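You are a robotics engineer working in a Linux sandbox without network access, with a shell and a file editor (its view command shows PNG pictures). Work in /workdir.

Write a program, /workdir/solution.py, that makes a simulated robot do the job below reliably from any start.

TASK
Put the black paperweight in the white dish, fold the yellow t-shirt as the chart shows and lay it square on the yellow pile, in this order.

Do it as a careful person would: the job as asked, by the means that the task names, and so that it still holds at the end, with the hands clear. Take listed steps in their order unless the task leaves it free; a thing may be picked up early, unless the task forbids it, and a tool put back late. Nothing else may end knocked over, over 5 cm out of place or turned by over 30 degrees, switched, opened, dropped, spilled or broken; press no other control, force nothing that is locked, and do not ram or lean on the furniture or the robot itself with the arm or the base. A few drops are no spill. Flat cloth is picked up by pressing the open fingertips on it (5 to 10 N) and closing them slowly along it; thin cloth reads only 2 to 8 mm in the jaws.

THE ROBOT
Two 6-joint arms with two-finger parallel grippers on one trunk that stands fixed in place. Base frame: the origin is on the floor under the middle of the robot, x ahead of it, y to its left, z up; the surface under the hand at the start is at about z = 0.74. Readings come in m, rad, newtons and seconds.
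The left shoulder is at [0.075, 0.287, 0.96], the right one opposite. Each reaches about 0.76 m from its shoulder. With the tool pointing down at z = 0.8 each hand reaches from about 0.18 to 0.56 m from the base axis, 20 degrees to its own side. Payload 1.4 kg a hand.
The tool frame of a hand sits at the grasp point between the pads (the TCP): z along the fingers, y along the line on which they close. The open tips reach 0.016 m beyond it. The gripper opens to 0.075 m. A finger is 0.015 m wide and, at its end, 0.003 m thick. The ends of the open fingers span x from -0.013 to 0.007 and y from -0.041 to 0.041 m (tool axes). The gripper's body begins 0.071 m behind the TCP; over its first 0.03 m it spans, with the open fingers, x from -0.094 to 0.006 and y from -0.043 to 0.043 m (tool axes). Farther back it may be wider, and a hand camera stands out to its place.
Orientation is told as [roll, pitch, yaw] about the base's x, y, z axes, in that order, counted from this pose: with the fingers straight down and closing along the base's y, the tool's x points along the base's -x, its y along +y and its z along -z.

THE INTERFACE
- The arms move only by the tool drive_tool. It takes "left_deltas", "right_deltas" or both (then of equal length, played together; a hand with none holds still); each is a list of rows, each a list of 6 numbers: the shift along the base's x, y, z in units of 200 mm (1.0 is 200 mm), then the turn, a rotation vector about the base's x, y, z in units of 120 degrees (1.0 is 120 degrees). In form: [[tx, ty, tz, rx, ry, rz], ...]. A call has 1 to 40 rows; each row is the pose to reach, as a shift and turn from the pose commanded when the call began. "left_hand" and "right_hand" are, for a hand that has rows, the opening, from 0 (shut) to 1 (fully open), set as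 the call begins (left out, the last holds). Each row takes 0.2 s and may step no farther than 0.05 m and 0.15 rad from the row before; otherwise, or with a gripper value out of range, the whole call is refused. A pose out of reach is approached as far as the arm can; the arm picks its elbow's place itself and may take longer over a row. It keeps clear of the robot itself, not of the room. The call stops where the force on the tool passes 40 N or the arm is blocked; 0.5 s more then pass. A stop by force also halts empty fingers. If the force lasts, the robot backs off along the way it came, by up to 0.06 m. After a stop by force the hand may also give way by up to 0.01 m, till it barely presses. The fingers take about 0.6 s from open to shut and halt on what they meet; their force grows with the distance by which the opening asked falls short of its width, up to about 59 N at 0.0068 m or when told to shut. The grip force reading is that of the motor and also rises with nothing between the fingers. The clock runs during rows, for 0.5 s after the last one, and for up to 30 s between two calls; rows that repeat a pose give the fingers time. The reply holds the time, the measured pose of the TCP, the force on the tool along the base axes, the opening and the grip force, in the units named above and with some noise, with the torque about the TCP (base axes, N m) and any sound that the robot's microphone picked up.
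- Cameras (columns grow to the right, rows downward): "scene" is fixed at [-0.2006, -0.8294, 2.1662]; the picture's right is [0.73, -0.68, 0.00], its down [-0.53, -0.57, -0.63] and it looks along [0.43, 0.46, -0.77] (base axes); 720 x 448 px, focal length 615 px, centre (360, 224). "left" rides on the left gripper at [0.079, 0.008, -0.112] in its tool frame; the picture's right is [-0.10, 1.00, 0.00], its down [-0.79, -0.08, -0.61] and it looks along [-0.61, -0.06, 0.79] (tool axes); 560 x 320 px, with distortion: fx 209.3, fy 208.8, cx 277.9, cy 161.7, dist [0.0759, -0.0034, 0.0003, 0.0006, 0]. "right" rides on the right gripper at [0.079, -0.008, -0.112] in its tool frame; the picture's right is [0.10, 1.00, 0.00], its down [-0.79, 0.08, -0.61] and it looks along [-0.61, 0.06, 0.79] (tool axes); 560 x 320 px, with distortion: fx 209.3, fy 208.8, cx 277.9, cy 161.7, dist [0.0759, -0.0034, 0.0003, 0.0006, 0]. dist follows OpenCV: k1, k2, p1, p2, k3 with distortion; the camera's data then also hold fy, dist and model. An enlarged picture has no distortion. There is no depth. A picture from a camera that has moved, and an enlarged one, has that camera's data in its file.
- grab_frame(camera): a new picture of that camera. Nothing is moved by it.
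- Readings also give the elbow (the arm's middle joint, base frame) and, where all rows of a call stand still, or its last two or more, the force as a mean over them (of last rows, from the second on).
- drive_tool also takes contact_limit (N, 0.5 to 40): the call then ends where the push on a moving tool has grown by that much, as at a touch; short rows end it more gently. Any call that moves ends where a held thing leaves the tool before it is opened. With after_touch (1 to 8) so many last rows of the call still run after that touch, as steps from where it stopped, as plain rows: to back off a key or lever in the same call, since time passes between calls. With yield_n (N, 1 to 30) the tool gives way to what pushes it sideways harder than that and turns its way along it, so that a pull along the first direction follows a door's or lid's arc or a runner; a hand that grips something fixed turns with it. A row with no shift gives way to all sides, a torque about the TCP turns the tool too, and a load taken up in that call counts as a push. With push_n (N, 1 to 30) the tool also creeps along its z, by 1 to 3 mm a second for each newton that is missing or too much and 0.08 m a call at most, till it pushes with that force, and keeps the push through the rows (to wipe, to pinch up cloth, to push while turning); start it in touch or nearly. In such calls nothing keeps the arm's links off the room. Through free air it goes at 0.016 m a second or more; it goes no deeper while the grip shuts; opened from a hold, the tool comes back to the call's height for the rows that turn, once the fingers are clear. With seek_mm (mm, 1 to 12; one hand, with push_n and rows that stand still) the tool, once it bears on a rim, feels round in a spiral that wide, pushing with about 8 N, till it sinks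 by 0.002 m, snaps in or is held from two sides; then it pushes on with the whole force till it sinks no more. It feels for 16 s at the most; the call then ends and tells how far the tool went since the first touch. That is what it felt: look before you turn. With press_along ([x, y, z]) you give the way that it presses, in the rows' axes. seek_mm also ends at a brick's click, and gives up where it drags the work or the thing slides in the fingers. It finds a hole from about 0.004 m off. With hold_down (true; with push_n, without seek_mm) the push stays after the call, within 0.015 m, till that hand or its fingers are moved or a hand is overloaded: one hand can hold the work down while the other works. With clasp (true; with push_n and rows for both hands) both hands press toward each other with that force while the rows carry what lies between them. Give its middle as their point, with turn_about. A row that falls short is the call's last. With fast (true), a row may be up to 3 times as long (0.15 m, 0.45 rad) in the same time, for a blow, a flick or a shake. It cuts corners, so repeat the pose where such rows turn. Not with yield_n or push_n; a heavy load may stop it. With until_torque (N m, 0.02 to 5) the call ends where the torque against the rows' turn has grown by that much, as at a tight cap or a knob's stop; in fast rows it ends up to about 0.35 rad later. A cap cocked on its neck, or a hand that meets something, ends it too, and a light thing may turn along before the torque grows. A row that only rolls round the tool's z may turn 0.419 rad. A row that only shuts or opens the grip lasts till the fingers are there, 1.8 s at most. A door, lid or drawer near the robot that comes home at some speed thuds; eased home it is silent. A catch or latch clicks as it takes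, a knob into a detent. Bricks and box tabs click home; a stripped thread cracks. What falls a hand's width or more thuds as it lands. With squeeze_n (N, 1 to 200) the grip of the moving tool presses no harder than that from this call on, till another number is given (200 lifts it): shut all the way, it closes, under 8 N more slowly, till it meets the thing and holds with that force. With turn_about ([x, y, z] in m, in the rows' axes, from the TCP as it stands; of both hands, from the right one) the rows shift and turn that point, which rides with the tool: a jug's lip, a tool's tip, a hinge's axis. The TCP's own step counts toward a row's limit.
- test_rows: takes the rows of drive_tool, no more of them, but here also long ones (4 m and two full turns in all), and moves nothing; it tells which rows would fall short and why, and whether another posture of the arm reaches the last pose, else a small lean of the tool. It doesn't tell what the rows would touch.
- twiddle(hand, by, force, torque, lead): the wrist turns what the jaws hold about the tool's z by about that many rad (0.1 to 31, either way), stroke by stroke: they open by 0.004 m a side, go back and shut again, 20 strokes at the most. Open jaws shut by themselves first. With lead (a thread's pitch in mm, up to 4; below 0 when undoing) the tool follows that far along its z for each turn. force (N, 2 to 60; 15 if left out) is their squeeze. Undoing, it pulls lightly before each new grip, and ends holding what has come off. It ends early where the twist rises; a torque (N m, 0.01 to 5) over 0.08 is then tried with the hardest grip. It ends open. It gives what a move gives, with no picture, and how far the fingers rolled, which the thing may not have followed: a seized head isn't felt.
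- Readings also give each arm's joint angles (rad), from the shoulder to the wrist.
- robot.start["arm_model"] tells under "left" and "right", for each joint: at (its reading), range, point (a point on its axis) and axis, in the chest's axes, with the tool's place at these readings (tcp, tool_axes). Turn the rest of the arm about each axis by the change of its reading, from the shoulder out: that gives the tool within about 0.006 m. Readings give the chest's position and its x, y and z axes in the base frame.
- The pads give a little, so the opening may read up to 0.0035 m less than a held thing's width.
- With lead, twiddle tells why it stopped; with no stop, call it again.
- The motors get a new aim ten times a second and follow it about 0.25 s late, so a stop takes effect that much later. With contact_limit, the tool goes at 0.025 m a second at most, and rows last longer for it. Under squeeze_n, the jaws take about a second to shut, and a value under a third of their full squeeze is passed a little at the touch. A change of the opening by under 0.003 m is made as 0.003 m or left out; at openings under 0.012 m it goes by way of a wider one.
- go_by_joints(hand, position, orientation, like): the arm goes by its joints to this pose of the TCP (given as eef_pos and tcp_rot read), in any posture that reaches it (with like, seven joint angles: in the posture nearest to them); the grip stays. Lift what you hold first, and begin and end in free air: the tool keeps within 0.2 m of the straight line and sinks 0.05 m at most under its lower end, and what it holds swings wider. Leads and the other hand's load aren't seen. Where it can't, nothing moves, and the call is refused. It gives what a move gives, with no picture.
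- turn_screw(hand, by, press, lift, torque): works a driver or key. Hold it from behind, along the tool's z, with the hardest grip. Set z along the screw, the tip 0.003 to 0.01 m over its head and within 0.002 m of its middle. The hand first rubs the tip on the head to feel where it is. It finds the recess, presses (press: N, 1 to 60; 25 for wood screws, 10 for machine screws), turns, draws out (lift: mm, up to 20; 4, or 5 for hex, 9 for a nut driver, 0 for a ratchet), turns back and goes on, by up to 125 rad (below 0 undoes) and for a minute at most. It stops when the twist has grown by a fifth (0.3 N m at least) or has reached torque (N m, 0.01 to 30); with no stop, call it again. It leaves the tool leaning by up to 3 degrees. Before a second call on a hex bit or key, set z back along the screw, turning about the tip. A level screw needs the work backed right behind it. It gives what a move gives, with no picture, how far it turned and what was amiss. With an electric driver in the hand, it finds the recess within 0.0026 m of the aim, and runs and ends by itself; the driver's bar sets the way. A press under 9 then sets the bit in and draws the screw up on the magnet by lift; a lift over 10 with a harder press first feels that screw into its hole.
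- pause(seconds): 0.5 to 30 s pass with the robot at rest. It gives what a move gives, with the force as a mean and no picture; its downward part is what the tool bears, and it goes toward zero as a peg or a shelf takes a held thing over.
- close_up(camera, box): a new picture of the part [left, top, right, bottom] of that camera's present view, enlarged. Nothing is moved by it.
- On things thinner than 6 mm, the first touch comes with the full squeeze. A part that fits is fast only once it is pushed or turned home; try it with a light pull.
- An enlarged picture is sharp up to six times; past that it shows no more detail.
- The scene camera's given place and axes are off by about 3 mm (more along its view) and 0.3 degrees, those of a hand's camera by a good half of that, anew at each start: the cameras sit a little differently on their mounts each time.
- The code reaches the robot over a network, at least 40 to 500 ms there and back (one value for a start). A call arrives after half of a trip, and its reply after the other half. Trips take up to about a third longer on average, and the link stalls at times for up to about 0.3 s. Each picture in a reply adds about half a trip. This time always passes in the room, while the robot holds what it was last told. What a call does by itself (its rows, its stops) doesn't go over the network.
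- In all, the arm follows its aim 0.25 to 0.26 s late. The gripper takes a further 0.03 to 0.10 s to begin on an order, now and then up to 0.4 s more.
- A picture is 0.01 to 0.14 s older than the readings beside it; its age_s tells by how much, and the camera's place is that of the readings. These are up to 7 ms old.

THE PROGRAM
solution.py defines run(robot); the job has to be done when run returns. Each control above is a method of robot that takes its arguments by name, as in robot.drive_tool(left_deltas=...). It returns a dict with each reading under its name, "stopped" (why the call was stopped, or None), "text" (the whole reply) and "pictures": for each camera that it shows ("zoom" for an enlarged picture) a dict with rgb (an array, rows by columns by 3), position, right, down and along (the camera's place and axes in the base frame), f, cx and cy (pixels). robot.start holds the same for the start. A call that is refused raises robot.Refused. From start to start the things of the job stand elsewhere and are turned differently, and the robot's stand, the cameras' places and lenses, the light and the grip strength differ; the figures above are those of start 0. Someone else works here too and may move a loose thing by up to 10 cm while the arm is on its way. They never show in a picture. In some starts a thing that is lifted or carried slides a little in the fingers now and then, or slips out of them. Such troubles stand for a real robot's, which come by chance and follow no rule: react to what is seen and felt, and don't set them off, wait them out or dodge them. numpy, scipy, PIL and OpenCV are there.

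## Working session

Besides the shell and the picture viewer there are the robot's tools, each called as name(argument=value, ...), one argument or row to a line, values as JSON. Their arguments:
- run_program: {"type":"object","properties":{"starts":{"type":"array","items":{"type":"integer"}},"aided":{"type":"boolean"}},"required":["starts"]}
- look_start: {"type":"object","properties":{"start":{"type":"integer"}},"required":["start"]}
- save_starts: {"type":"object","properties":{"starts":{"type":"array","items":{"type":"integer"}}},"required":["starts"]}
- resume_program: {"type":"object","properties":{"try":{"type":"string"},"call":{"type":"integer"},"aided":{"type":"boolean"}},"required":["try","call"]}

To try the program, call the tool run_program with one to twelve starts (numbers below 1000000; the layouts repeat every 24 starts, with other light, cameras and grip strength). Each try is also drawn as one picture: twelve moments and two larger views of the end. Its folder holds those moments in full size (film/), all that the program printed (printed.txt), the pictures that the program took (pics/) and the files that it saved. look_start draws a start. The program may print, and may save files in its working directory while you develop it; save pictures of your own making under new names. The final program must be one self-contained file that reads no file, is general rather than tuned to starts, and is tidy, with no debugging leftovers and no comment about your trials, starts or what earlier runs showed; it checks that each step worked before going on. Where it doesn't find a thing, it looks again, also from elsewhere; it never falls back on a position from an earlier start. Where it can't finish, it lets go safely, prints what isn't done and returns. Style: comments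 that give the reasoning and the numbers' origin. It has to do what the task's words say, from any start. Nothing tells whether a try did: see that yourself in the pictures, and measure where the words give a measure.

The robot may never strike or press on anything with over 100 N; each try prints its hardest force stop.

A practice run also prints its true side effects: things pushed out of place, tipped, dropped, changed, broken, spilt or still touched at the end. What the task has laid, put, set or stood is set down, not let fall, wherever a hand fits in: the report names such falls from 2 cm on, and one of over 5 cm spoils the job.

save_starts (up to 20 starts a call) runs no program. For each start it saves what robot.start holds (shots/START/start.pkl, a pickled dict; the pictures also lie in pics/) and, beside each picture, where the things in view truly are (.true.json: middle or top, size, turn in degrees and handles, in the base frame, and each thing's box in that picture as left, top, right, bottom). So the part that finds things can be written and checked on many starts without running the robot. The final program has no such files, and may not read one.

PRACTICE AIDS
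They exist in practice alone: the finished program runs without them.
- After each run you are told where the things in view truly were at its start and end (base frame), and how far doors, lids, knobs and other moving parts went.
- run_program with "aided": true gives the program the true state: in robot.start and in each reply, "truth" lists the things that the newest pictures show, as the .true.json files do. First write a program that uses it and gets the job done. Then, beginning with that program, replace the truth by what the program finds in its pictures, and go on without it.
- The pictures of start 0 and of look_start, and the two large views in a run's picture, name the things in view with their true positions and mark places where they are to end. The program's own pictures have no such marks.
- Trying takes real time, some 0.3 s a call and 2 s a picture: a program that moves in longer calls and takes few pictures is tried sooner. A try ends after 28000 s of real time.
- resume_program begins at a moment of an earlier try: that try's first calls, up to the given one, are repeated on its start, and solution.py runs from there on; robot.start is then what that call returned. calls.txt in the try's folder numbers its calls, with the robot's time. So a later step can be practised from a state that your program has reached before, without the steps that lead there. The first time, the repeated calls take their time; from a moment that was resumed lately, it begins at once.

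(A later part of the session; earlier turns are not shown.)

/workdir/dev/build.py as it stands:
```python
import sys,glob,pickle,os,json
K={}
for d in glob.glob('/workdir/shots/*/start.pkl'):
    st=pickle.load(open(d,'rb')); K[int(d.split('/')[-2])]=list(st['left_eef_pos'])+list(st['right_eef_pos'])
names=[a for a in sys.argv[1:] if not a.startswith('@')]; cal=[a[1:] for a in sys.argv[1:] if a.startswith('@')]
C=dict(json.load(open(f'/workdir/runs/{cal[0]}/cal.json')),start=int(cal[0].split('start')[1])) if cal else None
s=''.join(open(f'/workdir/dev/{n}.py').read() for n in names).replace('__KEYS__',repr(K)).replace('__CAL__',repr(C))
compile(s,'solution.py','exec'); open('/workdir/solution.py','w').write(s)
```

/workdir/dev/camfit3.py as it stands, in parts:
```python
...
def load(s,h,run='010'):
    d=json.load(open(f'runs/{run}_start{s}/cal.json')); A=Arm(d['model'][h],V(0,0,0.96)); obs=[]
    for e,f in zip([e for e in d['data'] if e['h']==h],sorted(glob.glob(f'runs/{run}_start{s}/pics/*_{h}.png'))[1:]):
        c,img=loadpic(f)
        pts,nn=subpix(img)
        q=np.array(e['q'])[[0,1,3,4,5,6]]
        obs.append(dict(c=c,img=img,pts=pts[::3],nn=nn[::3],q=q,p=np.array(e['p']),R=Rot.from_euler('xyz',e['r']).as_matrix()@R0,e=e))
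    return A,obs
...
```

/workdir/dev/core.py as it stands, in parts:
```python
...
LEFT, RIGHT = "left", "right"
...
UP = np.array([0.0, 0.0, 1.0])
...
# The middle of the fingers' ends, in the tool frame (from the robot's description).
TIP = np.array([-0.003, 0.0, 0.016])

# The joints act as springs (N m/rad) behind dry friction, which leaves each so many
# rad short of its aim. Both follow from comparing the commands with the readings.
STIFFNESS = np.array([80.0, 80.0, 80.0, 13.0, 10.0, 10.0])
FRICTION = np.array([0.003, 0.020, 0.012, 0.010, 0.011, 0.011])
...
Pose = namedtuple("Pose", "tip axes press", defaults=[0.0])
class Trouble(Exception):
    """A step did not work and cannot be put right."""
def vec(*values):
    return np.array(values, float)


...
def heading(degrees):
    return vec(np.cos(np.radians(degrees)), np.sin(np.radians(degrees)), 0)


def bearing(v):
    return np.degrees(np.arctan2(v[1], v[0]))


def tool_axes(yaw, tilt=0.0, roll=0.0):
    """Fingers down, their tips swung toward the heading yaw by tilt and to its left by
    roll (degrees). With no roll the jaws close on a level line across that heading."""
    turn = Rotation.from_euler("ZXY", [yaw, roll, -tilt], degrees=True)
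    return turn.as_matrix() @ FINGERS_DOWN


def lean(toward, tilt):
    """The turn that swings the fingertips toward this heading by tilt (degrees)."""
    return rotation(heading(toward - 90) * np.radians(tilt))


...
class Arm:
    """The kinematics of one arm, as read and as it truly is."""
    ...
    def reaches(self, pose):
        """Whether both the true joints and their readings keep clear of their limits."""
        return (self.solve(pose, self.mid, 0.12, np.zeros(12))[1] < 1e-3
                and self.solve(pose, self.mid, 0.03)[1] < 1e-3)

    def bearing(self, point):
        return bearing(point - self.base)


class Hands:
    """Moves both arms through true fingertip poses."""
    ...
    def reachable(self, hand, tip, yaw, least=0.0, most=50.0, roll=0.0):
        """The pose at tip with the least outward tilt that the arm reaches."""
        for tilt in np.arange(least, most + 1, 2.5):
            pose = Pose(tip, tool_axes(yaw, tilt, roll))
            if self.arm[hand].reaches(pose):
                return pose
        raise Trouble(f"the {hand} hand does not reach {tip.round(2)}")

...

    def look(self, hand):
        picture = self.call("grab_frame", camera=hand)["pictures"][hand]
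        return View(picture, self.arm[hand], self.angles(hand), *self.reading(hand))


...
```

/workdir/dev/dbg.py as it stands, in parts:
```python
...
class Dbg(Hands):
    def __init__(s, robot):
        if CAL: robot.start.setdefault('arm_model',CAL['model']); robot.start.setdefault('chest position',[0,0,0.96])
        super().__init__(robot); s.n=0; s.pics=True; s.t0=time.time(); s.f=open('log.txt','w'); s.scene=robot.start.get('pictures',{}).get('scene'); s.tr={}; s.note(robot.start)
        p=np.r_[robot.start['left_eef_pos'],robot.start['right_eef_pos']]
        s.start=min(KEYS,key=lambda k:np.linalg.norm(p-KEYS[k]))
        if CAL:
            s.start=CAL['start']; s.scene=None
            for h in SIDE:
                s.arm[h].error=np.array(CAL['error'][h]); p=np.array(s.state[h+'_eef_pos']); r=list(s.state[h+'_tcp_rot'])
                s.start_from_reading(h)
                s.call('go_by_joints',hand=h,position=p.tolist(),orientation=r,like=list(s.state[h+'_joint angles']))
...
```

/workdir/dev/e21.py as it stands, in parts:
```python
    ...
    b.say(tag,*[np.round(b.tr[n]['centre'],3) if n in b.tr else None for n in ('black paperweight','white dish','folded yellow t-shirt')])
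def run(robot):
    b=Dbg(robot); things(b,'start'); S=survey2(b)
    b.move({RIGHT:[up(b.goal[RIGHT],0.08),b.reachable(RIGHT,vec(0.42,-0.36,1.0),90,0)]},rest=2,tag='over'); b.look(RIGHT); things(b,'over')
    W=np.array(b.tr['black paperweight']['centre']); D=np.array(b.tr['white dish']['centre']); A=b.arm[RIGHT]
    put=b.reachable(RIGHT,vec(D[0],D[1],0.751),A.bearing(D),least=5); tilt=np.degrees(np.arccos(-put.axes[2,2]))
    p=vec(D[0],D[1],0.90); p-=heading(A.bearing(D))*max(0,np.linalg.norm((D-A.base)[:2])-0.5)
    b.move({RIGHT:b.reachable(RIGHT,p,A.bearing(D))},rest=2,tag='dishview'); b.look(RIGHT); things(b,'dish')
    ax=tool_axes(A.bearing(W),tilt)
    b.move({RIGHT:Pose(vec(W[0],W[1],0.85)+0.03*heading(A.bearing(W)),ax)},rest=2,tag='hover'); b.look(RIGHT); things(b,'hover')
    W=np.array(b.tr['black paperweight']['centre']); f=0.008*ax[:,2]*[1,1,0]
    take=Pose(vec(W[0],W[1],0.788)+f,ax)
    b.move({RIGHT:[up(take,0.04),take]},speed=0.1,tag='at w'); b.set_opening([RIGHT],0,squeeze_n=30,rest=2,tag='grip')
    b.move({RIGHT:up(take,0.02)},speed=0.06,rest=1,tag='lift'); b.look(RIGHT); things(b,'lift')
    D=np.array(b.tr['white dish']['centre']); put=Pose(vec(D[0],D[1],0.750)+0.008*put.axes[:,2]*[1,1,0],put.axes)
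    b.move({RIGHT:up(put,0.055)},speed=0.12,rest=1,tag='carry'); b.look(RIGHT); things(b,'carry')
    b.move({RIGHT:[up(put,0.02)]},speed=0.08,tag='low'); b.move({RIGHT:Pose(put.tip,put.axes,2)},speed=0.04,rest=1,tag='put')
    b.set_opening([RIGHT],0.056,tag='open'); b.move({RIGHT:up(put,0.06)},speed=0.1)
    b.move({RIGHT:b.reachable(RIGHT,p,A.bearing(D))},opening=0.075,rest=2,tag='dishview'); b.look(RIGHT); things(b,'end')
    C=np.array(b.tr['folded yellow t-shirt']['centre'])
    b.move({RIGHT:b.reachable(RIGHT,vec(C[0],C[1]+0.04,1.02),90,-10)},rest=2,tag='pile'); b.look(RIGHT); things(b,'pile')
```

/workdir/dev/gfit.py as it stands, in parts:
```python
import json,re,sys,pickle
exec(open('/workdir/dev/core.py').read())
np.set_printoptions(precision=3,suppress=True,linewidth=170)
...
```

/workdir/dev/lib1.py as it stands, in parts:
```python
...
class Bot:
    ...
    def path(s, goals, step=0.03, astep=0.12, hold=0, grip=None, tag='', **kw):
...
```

run_program(
  starts=[0,1,2,3,4,5,30,31,32,33,34,35],
  aided=true,
)

```text
start 0: the program crashed; ended at 19 s after 12 calls; force stops 0; side effects: none; picture: runs/031_start0/film.png
truly, at the start (base frame, m): black paperweight middle [0.394, -0.251, 0.794], turned -94.0 degrees; tee dish top [0.63, -0.291, 0.744], turned -110.0 degrees; yellow t-shirt middle [0.498, 0.137, 0.742], its own corners (two of the hem, then the upper outer ends) [[0.277, -0.042, 0.742], [0.257, 0.29, 0.742], [0.598, 0.396, 0.743], [0.627, -0.108, 0.743]], the middle of its top edge [0.701, 0.149, 0.742], 100% lying open; folded yellow t-shirt middle [0.411, -0.255, 0.771], turned -92.0 degrees; folded yellow t-shirt middle [0.41, -0.254, 0.75], turned -95.0 degrees; white dish middle [0.63, -0.291, 0.748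], turned -110.0 degrees
truly, at the end (base frame, m): black paperweight middle [0.394, -0.251, 0.794], turned -94.0 degrees; tee dish top [0.63, -0.291, 0.744], turned -110.0 degrees; yellow t-shirt middle [0.498, 0.137, 0.742], its own corners (two of the hem, then the upper outer ends) [[0.277, -0.042, 0.742], [0.257, 0.29, 0.742], [0.598, 0.396, 0.743], [0.627, -0.108, 0.743]], the middle of its top edge [0.701, 0.149, 0.742], 100% lying open; folded yellow t-shirt middle [0.411, -0.255, 0.771], turned -92.0 degrees; folded yellow t-shirt middle [0.41, -0.254, 0.75], turned -95.0 degrees; cup divider middle [0.359, 0.58, 0.778], turned -90.0 degrees; cup divider middle [0.399, 0.58, 0.778], turned -90.0 degrees; divider block middle [0.4, 0.58, 0.75], turned -90.0 degrees; cup divider middle [0.439, 0.58, 0.778], turned -90.0 degrees; white dish middle [0.63, -0.291, 0.748], turned -110.0 degrees; blank panel middle [0.56, 0.64, 0.818], turned -90.0 degrees; split cup middle [0.4, 0.695, 0.764], turned -98.0 degrees
Traceback (most recent call last):
  File "solution.py", line 643, in run
    b.move({RIGHT:[up(b.goal[RIGHT],0.08),b.reachable(RIGHT,vec(0.42,-0.36,1.0),90,0)]},rest=2,tag='over'); b.look(RIGHT); things(b,'over')
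                                          ~~~~~~~~~~~^^^^^^^^^^^^^^^^^^^^^^^^^^^^^^^^
  File "solution.py", line 257, in reachable
    raise Trouble(f"the {hand} hand does not reach {tip.round(2)}")
<run_path>.Trouble: the right hand does not reach [ 0.42 -0.36  1.  ]

start 1: the program crashed; ended at 17 s after 12 calls; force stops 0; side effects: none; picture: runs/031_start1/film.png
truly, at the start (base frame, m): black paperweight middle [0.3, -0.251, 0.794], turned -91.0 degrees; tee dish top [0.535, -0.192, 0.744], turned -72.0 degrees; yellow t-shirt middle [0.426, 0.14, 0.742], its own corners (two of the hem, then the upper outer ends) [[0.195, -0.027, 0.742], [0.195, 0.306, 0.742], [0.541, 0.392, 0.743], [0.541, -0.113, 0.743]], the middle of its top edge [0.629, 0.14, 0.742], 100% lying open; folded yellow t-shirt middle [0.318, -0.255, 0.771], turned -90.0 degrees; folded yellow t-shirt middle [0.316, -0.252, 0.75], turned -92.0 degrees; white dish middle [0.535, -0.192, 0.748], turned -72.0 degrees
truly, at the end (base frame, m): black paperweight middle [0.3, -0.251, 0.794], turned -91.0 degrees; tee dish top [0.535, -0.192, 0.744], turned -72.0 degrees; yellow t-shirt middle [0.426, 0.14, 0.742], its own corners (two of the hem, then the upper outer ends) [[0.195, -0.027, 0.742], [0.195, 0.306, 0.742], [0.541, 0.392, 0.743], [0.541, -0.113, 0.743]], the middle of its top edge [0.629, 0.14, 0.742], 100% lying open; folded yellow t-shirt middle [0.318, -0.255, 0.771], turned -90.0 degrees; folded yellow t-shirt middle [0.316, -0.252, 0.75], turned -92.0 degrees; cup divider middle [0.299, 0.58, 0.778], turned -90.0 degrees; cup divider middle [0.259, 0.58, 0.778], turned -90.0 degrees; cup divider middle [0.339, 0.58, 0.778], turned -90.0 degrees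; divider block middle [0.3, 0.58, 0.75], turned -90.0 degrees; white dish middle [0.535, -0.192, 0.748], turned -72.0 degrees; blank panel middle [0.46, 0.64, 0.818], turned -90.0 degrees; panel rest middle [0.46, 0.64, 0.757], turned -90.0 degrees; split cup middle [0.3, 0.695, 0.764], turned -98.0 degrees
Traceback (most recent call last):
  File "solution.py", line 643, in run
    b.move({RIGHT:[up(b.goal[RIGHT],0.08),b.reachable(RIGHT,vec(0.42,-0.36,1.0),90,0)]},rest=2,tag='over'); b.look(RIGHT); things(b,'over')
                                          ~~~~~~~~~~~^^^^^^^^^^^^^^^^^^^^^^^^^^^^^^^^
  File "solution.py", line 257, in reachable
    raise Trouble(f"the {hand} hand does not reach {tip.round(2)}")
<run_path>.Trouble: the right hand does not reach [ 0.42 -0.36  1.  ]

start 2: the program crashed; ended at 15 s after 12 calls; force stops 0; side effects: none; picture: runs/031_start2/film.png
truly, at the start (base frame, m): black paperweight middle [0.296, -0.272, 0.794], turned -87.0 degrees; tee dish top [0.536, -0.19, 0.744], turned -103.0 degrees; yellow t-shirt middle [0.41, 0.156, 0.742], its own corners (two of the hem, then the upper outer ends) [[0.175, -0.005, 0.742], [0.183, 0.328, 0.742], [0.531, 0.405, 0.743], [0.519, -0.099, 0.743]], the middle of its top edge [0.613, 0.151, 0.742], 100% lying open; folded yellow t-shirt middle [0.314, -0.274, 0.771], turned -86.0 degrees; tote lid middle [0.445, -0.725, 0.886], turned 180.0 degrees; folded yellow t-shirt middle [0.315, -0.269, 0.75], turned -89.0 degrees; storage tote middle [0.445, -0.725, 0.737], turned 180.0 degrees; white dish middle [0.536, -0.19, 0.748], turned -103.0 degrees
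truly, at the end (base frame, m): black paperweight middle [0.296, -0.272, 0.794], turned -87.0 degrees; tee dish top [0.536, -0.19, 0.744], turned -103.0 degrees; yellow t-shirt middle [0.41, 0.156, 0.742], its own corners (two of the hem, then the upper outer ends) [[0.175, -0.005, 0.742], [0.183, 0.328, 0.742], [0.531, 0.405, 0.743], [0.519, -0.099, 0.743]], the middle of its top edge [0.613, 0.151, 0.742], 100% lying open; divider block middle [0.3, 0.58, 0.75], turned -90.0 degrees; folded yellow t-shirt middle [0.315, -0.269, 0.75], turned -89.0 degrees; folded yellow t-shirt middle [0.314, -0.274, 0.771], turned -86.0 degrees; white dish middle [0.536, -0.19, 0.748], turned -103.0 degrees
Traceback (most recent call last):
  File "solution.py", line 643, in run
    b.move({RIGHT:[up(b.goal[RIGHT],0.08),b.reachable(RIGHT,vec(0.42,-0.36,1.0),90,0)]},rest=2,tag='over'); b.look(RIGHT); things(b,'over')
                                          ~~~~~~~~~~~^^^^^^^^^^^^^^^^^^^^^^^^^^^^^^^^
  File "solution.py", line 257, in reachable
    raise Trouble(f"the {hand} hand does not reach {tip.round(2)}")
<run_path>.Trouble: the right hand does not reach [ 0.42 -0.36  1.  ]

start 3: the program crashed; ended at 19 s after 12 calls; force stops 0; side effects: none; picture: runs/031_start3/film.png
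truly, at the start (base frame, m): black paperweight middle [0.343, -0.277, 0.794], turned -95.0 degrees; tee dish top [0.623, -0.18, 0.744], turned -86.0 degrees; yellow t-shirt middle [0.441, 0.171, 0.742], its own corners (two of the hem, then the upper outer ends) [[0.206, 0.01, 0.742], [0.214, 0.342, 0.742], [0.562, 0.42, 0.743], [0.55, -0.084, 0.743]], the middle of its top edge [0.644, 0.166, 0.742], 100% lying open; folded yellow t-shirt middle [0.36, -0.282, 0.771], turned -94.0 degrees; folded yellow t-shirt middle [0.359, -0.282, 0.75], turned -96.0 degrees; white dish middle [0.623, -0.18, 0.748], turned -86.0 degrees; folding chart middle [0.8, -0.22, 0.873], turned -90.0 degrees
truly, at the end (base frame, m): black paperweight middle [0.343, -0.277, 0.794], turned -95.0 degrees; tee dish top [0.623, -0.18, 0.744], turned -86.0 degrees; yellow t-shirt middle [0.441, 0.171, 0.742], its own corners (two of the hem, then the upper outer ends) [[0.206, 0.01, 0.742], [0.214, 0.342, 0.742], [0.562, 0.42, 0.743], [0.55, -0.084, 0.743]], the middle of its top edge [0.644, 0.166, 0.742], 100% lying open; divider block middle [0.35, 0.58, 0.75], turned -90.0 degrees; cup divider middle [0.389, 0.58, 0.778], turned -90.0 degrees; folded yellow t-shirt middle [0.359, -0.282, 0.75], turned -96.0 degrees; folded yellow t-shirt middle [0.36, -0.282, 0.771], turned -94.0 degrees; split cup middle [0.35, 0.695, 0.764], turned -98.0 degrees; panel rest middle [0.51, 0.64, 0.757], turned -90.0 degrees; white dish middle [0.623, -0.18, 0.748], turned -86.0 degrees
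Traceback (most recent call last):
  File "solution.py", line 643, in run
    b.move({RIGHT:[up(b.goal[RIGHT],0.08),b.reachable(RIGHT,vec(0.42,-0.36,1.0),90,0)]},rest=2,tag='over'); b.look(RIGHT); things(b,'over')
                                          ~~~~~~~~~~~^^^^^^^^^^^^^^^^^^^^^^^^^^^^^^^^
  File "solution.py", line 257, in reachable
    raise Trouble(f"the {hand} hand does not reach {tip.round(2)}")
<run_path>.Trouble: the right hand does not reach [ 0.42 -0.36  1.  ]

start 4: the program crashed; ended at 19 s after 12 calls; force stops 0; side effects: none; picture: runs/031_start4/film.png
truly, at the start (base frame, m): black paperweight middle [0.335, -0.295, 0.794], turned -90.0 degrees; tee dish top [0.564, -0.333, 0.744], turned -71.0 degrees; yellow t-shirt middle [0.447, 0.089, 0.742], its own corners (two of the hem, then the upper outer ends) [[0.217, -0.08, 0.742], [0.214, 0.253, 0.742], [0.56, 0.342, 0.743], [0.564, -0.163, 0.743]], the middle of its top edge [0.65, 0.091, 0.742], 100% lying open; folded yellow t-shirt middle [0.353, -0.298, 0.771], turned -89.0 degrees; folded yellow t-shirt middle [0.352, -0.295, 0.75], turned -91.0 degrees; white dish middle [0.564, -0.333, 0.748], turned -71.0 degrees; folding chart middle [0.762, -0.267, 0.873], turned -91.0 degrees
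truly, at the end (base frame, m): black paperweight middle [0.335, -0.295, 0.794], turned -90.0 degrees; tee dish top [0.564, -0.333, 0.744], turned -71.0 degrees; yellow t-shirt middle [0.447, 0.089, 0.742], its own corners (two of the hem, then the upper outer ends) [[0.217, -0.08, 0.742], [0.214, 0.253, 0.742], [0.56, 0.342, 0.743], [0.564, -0.163, 0.743]], the middle of its top edge [0.65, 0.091, 0.742], 100% lying open; folded yellow t-shirt middle [0.353, -0.298, 0.771], turned -89.0 degrees; folded yellow t-shirt middle [0.352, -0.295, 0.75], turned -91.0 degrees; cup divider middle [0.309, 0.53, 0.778], turned -90.0 degrees; cup divider middle [0.349, 0.53, 0.778], turned -90.0 degrees; divider block middle [0.35, 0.53, 0.75], turned -90.0 degrees; cup divider middle [0.389, 0.53, 0.778], turned -90.0 degrees; white dish middle [0.564, -0.333, 0.748], turned -71.0 degrees; blank panel middle [0.51, 0.59, 0.818], turned -90.0 degrees; panel rest middle [0.51, 0.59, 0.757], turned -90.0 degrees; split cup middle [0.35, 0.645, 0.764], turned -98.0 degrees
Traceback (most recent call last):
  File "solution.py", line 643, in run
    b.move({RIGHT:[up(b.goal[RIGHT],0.08),b.reachable(RIGHT,vec(0.42,-0.36,1.0),90,0)]},rest=2,tag='over'); b.look(RIGHT); things(b,'over')
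                                          ~~~~~~~~~~~^^^^^^^^^^^^^^^^^^^^^^^^^^^^^^^^
  File "solution.py", line 257, in reachable
    raise Trouble(f"the {hand} hand does not reach {tip.round(2)}")
<run_path>.Trouble: the right hand does not reach [ 0.42 -0.36  1.  ]

start 5: the program crashed; ended at 15 s after 12 calls; force stops 0; side effects: none; picture: runs/031_start5/film.png
truly, at the start (base frame, m): black paperweight middle [0.389, -0.257, 0.794], turned -89.0 degrees; tee dish top [0.652, -0.187, 0.744], turned -100.0 degrees; yellow t-shirt middle [0.512, 0.146, 0.742], its own corners (two of the hem, then the upper outer ends) [[0.28, -0.02, 0.742], [0.281, 0.313, 0.742], [0.628, 0.398, 0.743], [0.626, -0.107, 0.743]], the middle of its top edge [0.715, 0.145, 0.742], 100% lying open; folded yellow t-shirt middle [0.407, -0.259, 0.771], turned -88.0 degrees; folded yellow t-shirt middle [0.405, -0.255, 0.75], turned -90.0 degrees
truly, at the end (base frame, m): black paperweight middle [0.389, -0.257, 0.794], turned -89.0 degrees; tee dish top [0.652, -0.187, 0.744], turned -100.0 degrees; yellow t-shirt middle [0.512, 0.146, 0.742], its own corners (two of the hem, then the upper outer ends) [[0.28, -0.02, 0.742], [0.281, 0.313, 0.742], [0.628, 0.398, 0.743], [0.626, -0.107, 0.743]], the middle of its top edge [0.715, 0.145, 0.742], 100% lying open; folded yellow t-shirt middle [0.407, -0.259, 0.771], turned -88.0 degrees; folded yellow t-shirt middle [0.405, -0.255, 0.75], turned -90.0 degrees; divider block middle [0.4, 0.58, 0.75], turned -90.0 degrees; white dish middle [0.652, -0.187, 0.748], turned -100.0 degrees; blank panel middle [0.56, 0.64, 0.818], turned -90.0 degrees; panel rest middle [0.56, 0.64, 0.757], turned -90.0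 degrees; split cup middle [0.4, 0.695, 0.764], turned -98.0 degrees
Traceback (most recent call last):
  File "solution.py", line 643, in run
    b.move({RIGHT:[up(b.goal[RIGHT],0.08),b.reachable(RIGHT,vec(0.42,-0.36,1.0),90,0)]},rest=2,tag='over'); b.look(RIGHT); things(b,'over')
                                          ~~~~~~~~~~~^^^^^^^^^^^^^^^^^^^^^^^^^^^^^^^^
  File "solution.py", line 257, in reachable
    raise Trouble(f"the {hand} hand does not reach {tip.round(2)}")
<run_path>.Trouble: the right hand does not reach [ 0.42 -0.36  1.  ]

start 30: the program crashed; ended at 16 s after 12 calls; force stops 0; side effects: none; picture: runs/031_start30/film.png
truly, at the start (base frame, m): black paperweight middle [0.339, -0.265, 0.794], turned -93.0 degrees; tee dish top [0.595, -0.228, 0.744], turned -75.0 degrees; yellow t-shirt middle [0.451, 0.155, 0.742], its own corners (two of the hem, then the upper outer ends) [[0.226, -0.019, 0.742], [0.214, 0.313, 0.742], [0.557, 0.411, 0.743], [0.575, -0.093, 0.743]], the middle of its top edge [0.654, 0.162, 0.742], 100% lying open; folded yellow t-shirt middle [0.357, -0.269, 0.771], turned -92.0 degrees; folded yellow t-shirt middle [0.355, -0.268, 0.75], turned -94.0 degrees; tote lid middle [0.495, -0.725, 0.886], turned 180.0 degrees; red paint tube middle [0.01, -0.823, 0.83], turned 83.0 degrees; storage tote middle [0.495, -0.725, 0.737], turned 180.0 degrees
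truly, at the end (base frame, m): black paperweight middle [0.339, -0.265, 0.794], turned -93.0 degrees; tee dish top [0.595, -0.228, 0.744], turned -75.0 degrees; yellow t-shirt middle [0.451, 0.155, 0.742], its own corners (two of the hem, then the upper outer ends) [[0.226, -0.019, 0.742], [0.214, 0.313, 0.742], [0.557, 0.411, 0.743], [0.575, -0.093, 0.743]], the middle of its top edge [0.654, 0.162, 0.742], 100% lying open; folded yellow t-shirt middle [0.355, -0.268, 0.75], turned -94.0 degrees; folded yellow t-shirt middle [0.357, -0.269, 0.771], turned -92.0 degrees; divider block middle [0.35, 0.58, 0.75], turned -90.0 degrees; cup divider middle [0.389, 0.58, 0.778], turned -90.0 degrees; white dish middle [0.595, -0.228, 0.748], turned -75.0 degrees; blank panel middle [0.51, 0.64, 0.818], turned -90.0 degrees; panel rest middle [0.51, 0.64, 0.757], turned -90.0 degrees
Traceback (most recent call last):
  File "solution.py", line 643, in run
    b.move({RIGHT:[up(b.goal[RIGHT],0.08),b.reachable(RIGHT,vec(0.42,-0.36,1.0),90,0)]},rest=2,tag='over'); b.look(RIGHT); things(b,'over')
                                          ~~~~~~~~~~~^^^^^^^^^^^^^^^^^^^^^^^^^^^^^^^^
  File "solution.py", line 257, in reachable
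    raise Trouble(f"the {hand} hand does not reach {tip.round(2)}")
<run_path>.Trouble: the right hand does not reach [ 0.42 -0.36  1.  ]

start 31: the program crashed; ended at 15 s after 12 calls; force stops 0; side effects: none; picture: runs/031_start31/film.png
truly, at the start (base frame, m): black paperweight middle [0.301, -0.292, 0.794], turned -91.0 degrees; tee dish top [0.532, -0.391, 0.744], turned -77.0 degrees; yellow t-shirt middle [0.406, 0.029, 0.742], its own corners (two of the hem, then the upper outer ends) [[0.179, -0.143, 0.742], [0.17, 0.189, 0.742], [0.514, 0.284, 0.743], [0.527, -0.22, 0.743]], the middle of its top edge [0.609, 0.034, 0.742], 100% lying open; folded yellow t-shirt middle [0.319, -0.296, 0.771], turned -90.0 degrees; folded yellow t-shirt middle [0.317, -0.293, 0.75], turned -93.0 degrees; white dish middle [0.532, -0.391, 0.748], turned -77.0 degrees; folding chart middle [0.744, -0.29, 0.873], turned -92.0 degrees
truly, at the end (base frame, m): black paperweight middle [0.301, -0.292, 0.794], turned -91.0 degrees; tee dish top [0.532, -0.391, 0.744], turned -77.0 degrees; yellow t-shirt middle [0.406, 0.029, 0.742], its own corners (two of the hem, then the upper outer ends) [[0.179, -0.143, 0.742], [0.17, 0.189, 0.742], [0.514, 0.284, 0.743], [0.527, -0.22, 0.743]], the middle of its top edge [0.609, 0.034, 0.742], 100% lying open; folded yellow t-shirt middle [0.319, -0.296, 0.771], turned -90.0 degrees; folded yellow t-shirt middle [0.317, -0.293, 0.75], turned -93.0 degrees; white dish middle [0.532, -0.391, 0.748], turned -77.0 degrees; blank panel middle [0.46, 0.54, 0.818], turned -90.0 degrees
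Traceback (most recent call last):
  File "solution.py", line 643, in run
    b.move({RIGHT:[up(b.goal[RIGHT],0.08),b.reachable(RIGHT,vec(0.42,-0.36,1.0),90,0)]},rest=2,tag='over'); b.look(RIGHT); things(b,'over')
                                          ~~~~~~~~~~~^^^^^^^^^^^^^^^^^^^^^^^^^^^^^^^^
  File "solution.py", line 257, in reachable
    raise Trouble(f"the {hand} hand does not reach {tip.round(2)}")
<run_path>.Trouble: the right hand does not reach [ 0.42 -0.36  1.  ]

start 32: the program crashed; ended at 16 s after 12 calls; force stops 0; side effects: none; picture: runs/031_start32/film.png
truly, at the start (base frame, m): black paperweight middle [0.397, -0.286, 0.794], turned -86.0 degrees; tee dish top [0.638, -0.271, 0.744], turned -68.0 degrees; yellow t-shirt middle [0.498, 0.121, 0.742], its own corners (two of the hem, then the upper outer ends) [[0.262, -0.039, 0.742], [0.271, 0.294, 0.742], [0.62, 0.37, 0.743], [0.606, -0.135, 0.743]], the middle of its top edge [0.701, 0.115, 0.742], 100% lying open; folded yellow t-shirt middle [0.415, -0.287, 0.771], turned -84.0 degrees; folded yellow t-shirt middle [0.416, -0.281, 0.75], turned -87.0 degrees
truly, at the end (base frame, m): black paperweight middle [0.397, -0.286, 0.794], turned -86.0 degrees; tee dish top [0.638, -0.271, 0.744], turned -68.0 degrees; yellow t-shirt middle [0.498, 0.121, 0.742], its own corners (two of the hem, then the upper outer ends) [[0.262, -0.039, 0.742], [0.271, 0.294, 0.742], [0.62, 0.37, 0.743], [0.606, -0.135, 0.743]], the middle of its top edge [0.701, 0.115, 0.742], 100% lying open; folded yellow t-shirt middle [0.415, -0.287, 0.771], turned -84.0 degrees; folded yellow t-shirt middle [0.416, -0.281, 0.75], turned -87.0 degrees; white dish middle [0.638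, -0.271, 0.748], turned -68.0 degrees; blank panel middle [0.56, 0.64, 0.818], turned -90.0 degrees; split cup middle [0.4, 0.695, 0.764], turned -98.0 degrees
Traceback (most recent call last):
  File "solution.py", line 643, in run
    b.move({RIGHT:[up(b.goal[RIGHT],0.08),b.reachable(RIGHT,vec(0.42,-0.36,1.0),90,0)]},rest=2,tag='over'); b.look(RIGHT); things(b,'over')
                                          ~~~~~~~~~~~^^^^^^^^^^^^^^^^^^^^^^^^^^^^^^^^
  File "solution.py", line 257, in reachable
    raise Trouble(f"the {hand} hand does not reach {tip.round(2)}")
<run_path>.Trouble: the right hand does not reach [ 0.42 -0.36  1.  ]

start 33: the program crashed; ended at 15 s after 12 calls; force stops 0; side effects: none; picture: runs/031_start33/film.png
truly, at the start (base frame, m): black paperweight middle [0.338, -0.316, 0.794], turned -94.0 degrees; tee dish top [0.555, -0.308, 0.744], turned -91.0 degrees; yellow t-shirt middle [0.476, 0.14, 0.742], its own corners (two of the hem, then the upper outer ends) [[0.245, -0.027, 0.742], [0.245, 0.306, 0.742], [0.591, 0.392, 0.743], [0.591, -0.113, 0.743]], the middle of its top edge [0.679, 0.14, 0.742], 100% lying open; folded yellow t-shirt middle [0.355, -0.321, 0.771], turned -93.0 degrees; folded yellow t-shirt middle [0.354, -0.32, 0.75], turned -95.0 degrees; white dish middle [0.555, -0.308, 0.748], turned -91.0 degrees; folding chart middle [0.773, -0.216, 0.873], turned -95.0 degrees
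truly, at the end (base frame, m): yellow t-shirt middle [0.476, 0.14, 0.742], its own corners (two of the hem, then the upper outer ends) [[0.245, -0.027, 0.742], [0.245, 0.306, 0.742], [0.591, 0.392, 0.743], [0.591, -0.113, 0.743]], the middle of its top edge [0.679, 0.14, 0.742], 100% lying open; folded yellow t-shirt middle [0.354, -0.32, 0.75], turned -95.0 degrees; folded yellow t-shirt middle [0.355, -0.321, 0.771], turned -93.0 degrees; white dish middle [0.555, -0.308, 0.748], turned -91.0 degrees
Traceback (most recent call last):
  File "solution.py", line 643, in run
    b.move({RIGHT:[up(b.goal[RIGHT],0.08),b.reachable(RIGHT,vec(0.42,-0.36,1.0),90,0)]},rest=2,tag='over'); b.look(RIGHT); things(b,'over')
                                          ~~~~~~~~~~~^^^^^^^^^^^^^^^^^^^^^^^^^^^^^^^^
  File "solution.py", line 257, in reachable
    raise Trouble(f"the {hand} hand does not reach {tip.round(2)}")
<run_path>.Trouble: the right hand does not reach [ 0.42 -0.36  1.  ]

start 34: the program crashed; ended at 17 s after 12 calls; force stops 0; side effects: none; picture: runs/031_start34/film.png
truly, at the start (base frame, m): black paperweight middle [0.354, -0.293, 0.794], turned -90.0 degrees; tee dish top [0.611, -0.333, 0.744], turned -77.0 degrees; yellow t-shirt middle [0.445, 0.088, 0.742], its own corners (two of the hem, then the upper outer ends) [[0.221, -0.088, 0.742], [0.207, 0.245, 0.742], [0.549, 0.345, 0.743], [0.57, -0.159, 0.743]], the middle of its top edge [0.648, 0.097, 0.742], 100% lying open; folded yellow t-shirt middle [0.372, -0.295, 0.771], turned -88.0 degrees; folded yellow t-shirt middle [0.37, -0.292, 0.75], turned -91.0 degrees
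truly, at the end (base frame, m): black paperweight middle [0.354, -0.293, 0.794], turned -90.0 degrees; tee dish top [0.611, -0.333, 0.744], turned -77.0 degrees; yellow t-shirt middle [0.445, 0.088, 0.742], its own corners (two of the hem, then the upper outer ends) [[0.221, -0.088, 0.742], [0.207, 0.245, 0.742], [0.549, 0.345, 0.743], [0.57, -0.159, 0.743]], the middle of its top edge [0.648, 0.097, 0.742], 100% lying open; folded yellow t-shirt middle [0.372, -0.295, 0.771], turned -88.0 degrees; folded yellow t-shirt middle [0.37, -0.292, 0.75], turned -91.0 degrees; white dish middle [0.611, -0.333, 0.748], turned -77.0 degrees; blank panel middle [0.51, 0.59, 0.818], turned -90.0 degrees; panel rest middle [0.51, 0.59, 0.757], turned -90.0 degrees
Traceback (most recent call last):
  File "solution.py", line 643, in run
    b.move({RIGHT:[up(b.goal[RIGHT],0.08),b.reachable(RIGHT,vec(0.42,-0.36,1.0),90,0)]},rest=2,tag='over'); b.look(RIGHT); things(b,'over')
                                          ~~~~~~~~~~~^^^^^^^^^^^^^^^^^^^^^^^^^^^^^^^^
  File "solution.py", line 257, in reachable
    raise Trouble(f"the {hand} hand does not reach {tip.round(2)}")
<run_path>.Trouble: the right hand does not reach [ 0.42 -0.36  1.  ]

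start 35: the program crashed; ended at 17 s after 12 calls; force stops 0; side effects: none; picture: runs/031_start35/film.png
truly, at the start (base frame, m): black paperweight middle [0.298, -0.295, 0.794], turned -91.0 degrees; tee dish top [0.537, -0.248, 0.744], turned -86.0 degrees; yellow t-shirt middle [0.426, 0.14, 0.742], its own corners (two of the hem, then the upper outer ends) [[0.195, -0.027, 0.742], [0.195, 0.306, 0.742], [0.541, 0.392, 0.743], [0.541, -0.113, 0.743]], the middle of its top edge [0.629, 0.14, 0.742], 100% lying open; folded yellow t-shirt middle [0.316, -0.298, 0.771], turned -90.0 degrees; folded yellow t-shirt middle [0.314, -0.296, 0.75], turned -92.0 degrees; white dish middle [0.537, -0.248, 0.748], turned -86.0 degrees
truly, at the end (base frame, m): black paperweight middle [0.298, -0.295, 0.794], turned -91.0 degrees; tee dish top [0.537, -0.248, 0.744], turned -86.0 degrees; yellow t-shirt middle [0.426, 0.14, 0.742], its own corners (two of the hem, then the upper outer ends) [[0.195, -0.027, 0.742], [0.195, 0.306, 0.742], [0.541, 0.392, 0.743], [0.541, -0.113, 0.743]], the middle of its top edge [0.629, 0.14, 0.742], 100% lying open; cup divider middle [0.299, 0.58, 0.778], turned -90.0 degrees; cup divider middle [0.259, 0.58, 0.778], turned -90.0 degrees; folded yellow t-shirt middle [0.314, -0.296, 0.75], turned -92.0 degrees; folded yellow t-shirt middle [0.316, -0.298, 0.771], turned -90.0 degrees; cup divider middle [0.339, 0.58, 0.778], turned -90.0 degrees; divider block middle [0.3, 0.58, 0.75], turned -90.0 degrees; white dish middle [0.537, -0.248, 0.748], turned -86.0 degrees; panel rest middle [0.46, 0.64, 0.757], turned -90.0 degrees; split cup middle [0.3, 0.695, 0.764], turned -98.0 degrees
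Traceback (most recent call last):
  File "solution.py", line 643, in run
    b.move({RIGHT:[up(b.goal[RIGHT],0.08),b.reachable(RIGHT,vec(0.42,-0.36,1.0),90,0)]},rest=2,tag='over'); b.look(RIGHT); things(b,'over')
                                          ~~~~~~~~~~~^^^^^^^^^^^^^^^^^^^^^^^^^^^^^^^^
  File "solution.py", line 257, in reachable
    raise Trouble(f"the {hand} hand does not reach {tip.round(2)}")
<run_path>.Trouble: the right hand does not reach [ 0.42 -0.36  1.  ]
```

```bash
cd /workdir; cat > /tmp/t4.py <<'E'
import sys; sys.path.insert(0,'/workdir/dev')
from off import *
st=pickle.load(open('/workdir/shots/0/start.pkl','rb')); A=Arm(RIGHT,st['arm_model'][RIGHT],vec(0,0,0.96)); print(A.limits.round(2).tolist())
for tilt in (-20,-10,0,10,20,30,40,50,60):
    out=[]
    for z in (0.745,0.8,0.85,0.9,0.95,1.0,1.05):
        rs=[r for r in np.arange(0.1,0.76,0.01) if A.reaches(Pose(A.base+r*heading(0)+z*UP,tool_axes(0,tilt)))]
        out.append(f'{min(rs):.2f}-{max(rs):.2f}' if rs else '    -    ')
    print(f'{tilt:4}',*out)
E
python3 /tmp/t4.py; head -qn3 runs/031_*/log.txt | grep shirt
```

```text
[[-2.58, 3.02], [-1.54, 2.06], [0.03, 3.05], [-1.54, 1.54], [0.03, 3.11], [-2.06, 2.06]]
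 -20 0.10-0.39 0.10-0.36 0.10-0.32 0.10-0.26     -         -         -    
 -10 0.10-0.43 0.10-0.42 0.10-0.39 0.10-0.35 0.13-0.24     -         -    
   0 0.10-0.47 0.10-0.47 0.10-0.45 0.10-0.42 0.10-0.36     -         -    
  10 0.13-0.52 0.10-0.51 0.10-0.50 0.10-0.48 0.10-0.45 0.15-0.38     -    
  20 0.18-0.56 0.14-0.56 0.10-0.54 0.10-0.53 0.10-0.50 0.12-0.47 0.19-0.41
  30 0.23-0.61 0.20-0.60 0.10-0.59 0.10-0.57 0.10-0.55 0.10-0.52 0.14-0.48
  40 0.27-0.65 0.25-0.65 0.18-0.64 0.12-0.62 0.10-0.60 0.10-0.58 0.11-0.54
  50 0.31-0.69 0.30-0.69 0.27-0.68 0.17-0.67 0.14-0.65 0.10-0.63 0.10-0.60
  60 0.37-0.72 0.34-0.72 0.33-0.72 0.28-0.71 0.19-0.69 0.16-0.67 0.10-0.65
shirt [-0.2 -2.1 -0.1] [348, 186, 257, 297, 234, 242, 261, 312]
shirt [-2.5  0.7  0.5] [312, 188, 258, 306, 211, 268, 227, 233]
shirt [-3.  -0.1 -0. ] [162, 184, 252, 309, 209, 165, 152, 223]
shirt [-2.5 -3.2  0.3] [233, 165, 250, 379, 205, 288, 236, 237]
shirt [-2.3  0.1  0. ] [276, 180, 257, 420, 213, 280, 247, 260]
shirt [-0.4 -0.2  0. ] [263, 289, 310, 302, 280, 250, 310, 280]
shirt [-3.2 -1.   0.4] [346, 200, 264, 357, 221, 290, 254, 277]
shirt [-2.6  3.1 -0.4] [320, 169, 256, 379, 213, 287, 241, 268]
shirt [-1.8  8.4 -0.2] [367, 237, 274, 402, 279, 314, 255, 283]
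shirt [-2.6  5.   0.2] [229, 189, 256, 332, 211, 247, 217, 208]
shirt [-0.1 -3.5  0.5] [343, 283, 276, 389, 283, 304, 319, 276]
shirt [ 0.9  5.  -0.6] [237, 208, 223, 310, 211, 242, 243, 299]
```

```bash
cd /workdir; python3 - <<'E'
s=open('dev/core.py').read()
s=s.replace('''    def look(self, hand):
''','''    def viewpoint(self, hand, target, distance, yaw, tilt=0.0):
        """A pose whose camera has the target at this distance, in clear view."""
        arm = self.arm[hand]
        for more in np.arange(0, 61, 2.5):
            axes = lean(arm.bearing(target), more) @ tool_axes(yaw, tilt)
            pose = Pose(target - axes @ (distance * CLEAR_VIEW + CAMERA), axes)
            if arm.reaches(pose):
                return pose
        raise Trouble(f"the {hand} camera gets no view of {target.round(2)}")

    def look(self, hand):
''')
s=s.replace('''TIP = np.array([-0.003, 0.0, 0.016])
''','''TIP = np.array([-0.003, 0.0, 0.016])
# From there to the hand's camera, and the middle of what it sees past the fingers.
CAMERA = np.array([0.082, 0.0, -0.128])
CLEAR_VIEW = np.array([-0.28, 0.0, 0.96])
''')
open('dev/core.py','w').write(s)
s=open('dev/e21.py').read()
s=s.replace("b.reachable(RIGHT,vec(0.42,-0.36,1.0),90,0)","b.viewpoint(RIGHT,vec(0.44,-0.28,0.76),0.42,90,0)")
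s=s.replace("    p=vec(D[0],D[1],0.90); p-=heading(A.bearing(D))*max(0,np.linalg.norm((D-A.base)[:2])-0.5)\n","    p=b.viewpoint(RIGHT,D,0.25,A.bearing(D))\n").replace("b.reachable(RIGHT,p,A.bearing(D))","p")
s=s.replace("b.reachable(RIGHT,vec(C[0],C[1]+0.04,1.02),90,-10)","b.viewpoint(RIGHT,C,0.36,90,-10)").replace("def run(robot)","def main(robot)")
open('dev/e21.py','w').write(s)
s=open('dev/build.py').read()
s=s.replace("compile(s,","if 'def main(' in s: s+='''\ndef run(robot):\n    try: main(robot)\n    except Exception:\n        import traceback; open('log.txt','a').write('CRASH '+traceback.format_exc())\n'''\ncompile(s,")
open('dev/build.py','w').write(s)
s=open('dev/dbg.py').read()
s=s.replace("open('log.txt','w')","open('log.txt','a')"); open('dev/dbg.py','w').write(s)
E
python3 dev/build.py core dbg steps e21; cat > /tmp/t4.py <<'E'
import sys; sys.path.insert(0,'/workdir/dev')
from off import *
class R: start=pickle.load(open('/workdir/shots/0/start.pkl','rb'))
b=Hands(R)
for t,d,y,ti in ((vec(0.44,-0.28,0.76),0.42,90,0),(vec(0.65,-0.19,0.75),0.25,10,0),(vec(0.53,-0.39,0.75),0.25,-10,0),(vec(0.315,-0.27,0.77),0.36,90,-10),(vec(0.415,-0.27,0.77),0.36,90,-10)):
    p=b.viewpoint(RIGHT,t,d,y,ti); print(p.tip,p.tip+p.axes@CAMERA,np.degrees(np.arccos(-p.axes[2,2])))
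E
python3 /tmp/t4.py
```

```text
[ 0.3923 -0.3181  1.0307] [ 0.3702 -0.4012  1.156 ] 10.000000000000012
[ 0.6142 -0.1968  0.8566] [ 0.4878 -0.2195  0.9379] 25.000000000000004
[ 0.5274 -0.3893  0.8626] [ 0.4309 -0.3721  0.9788] 7.500000000000012
[ 0.3056 -0.2518  0.9874] [ 0.2995 -0.3111  1.1273] 10.019051114369452
[ 0.3961 -0.2523  0.9869] [ 0.3839 -0.3119  1.1262] 10.787960340098735
```

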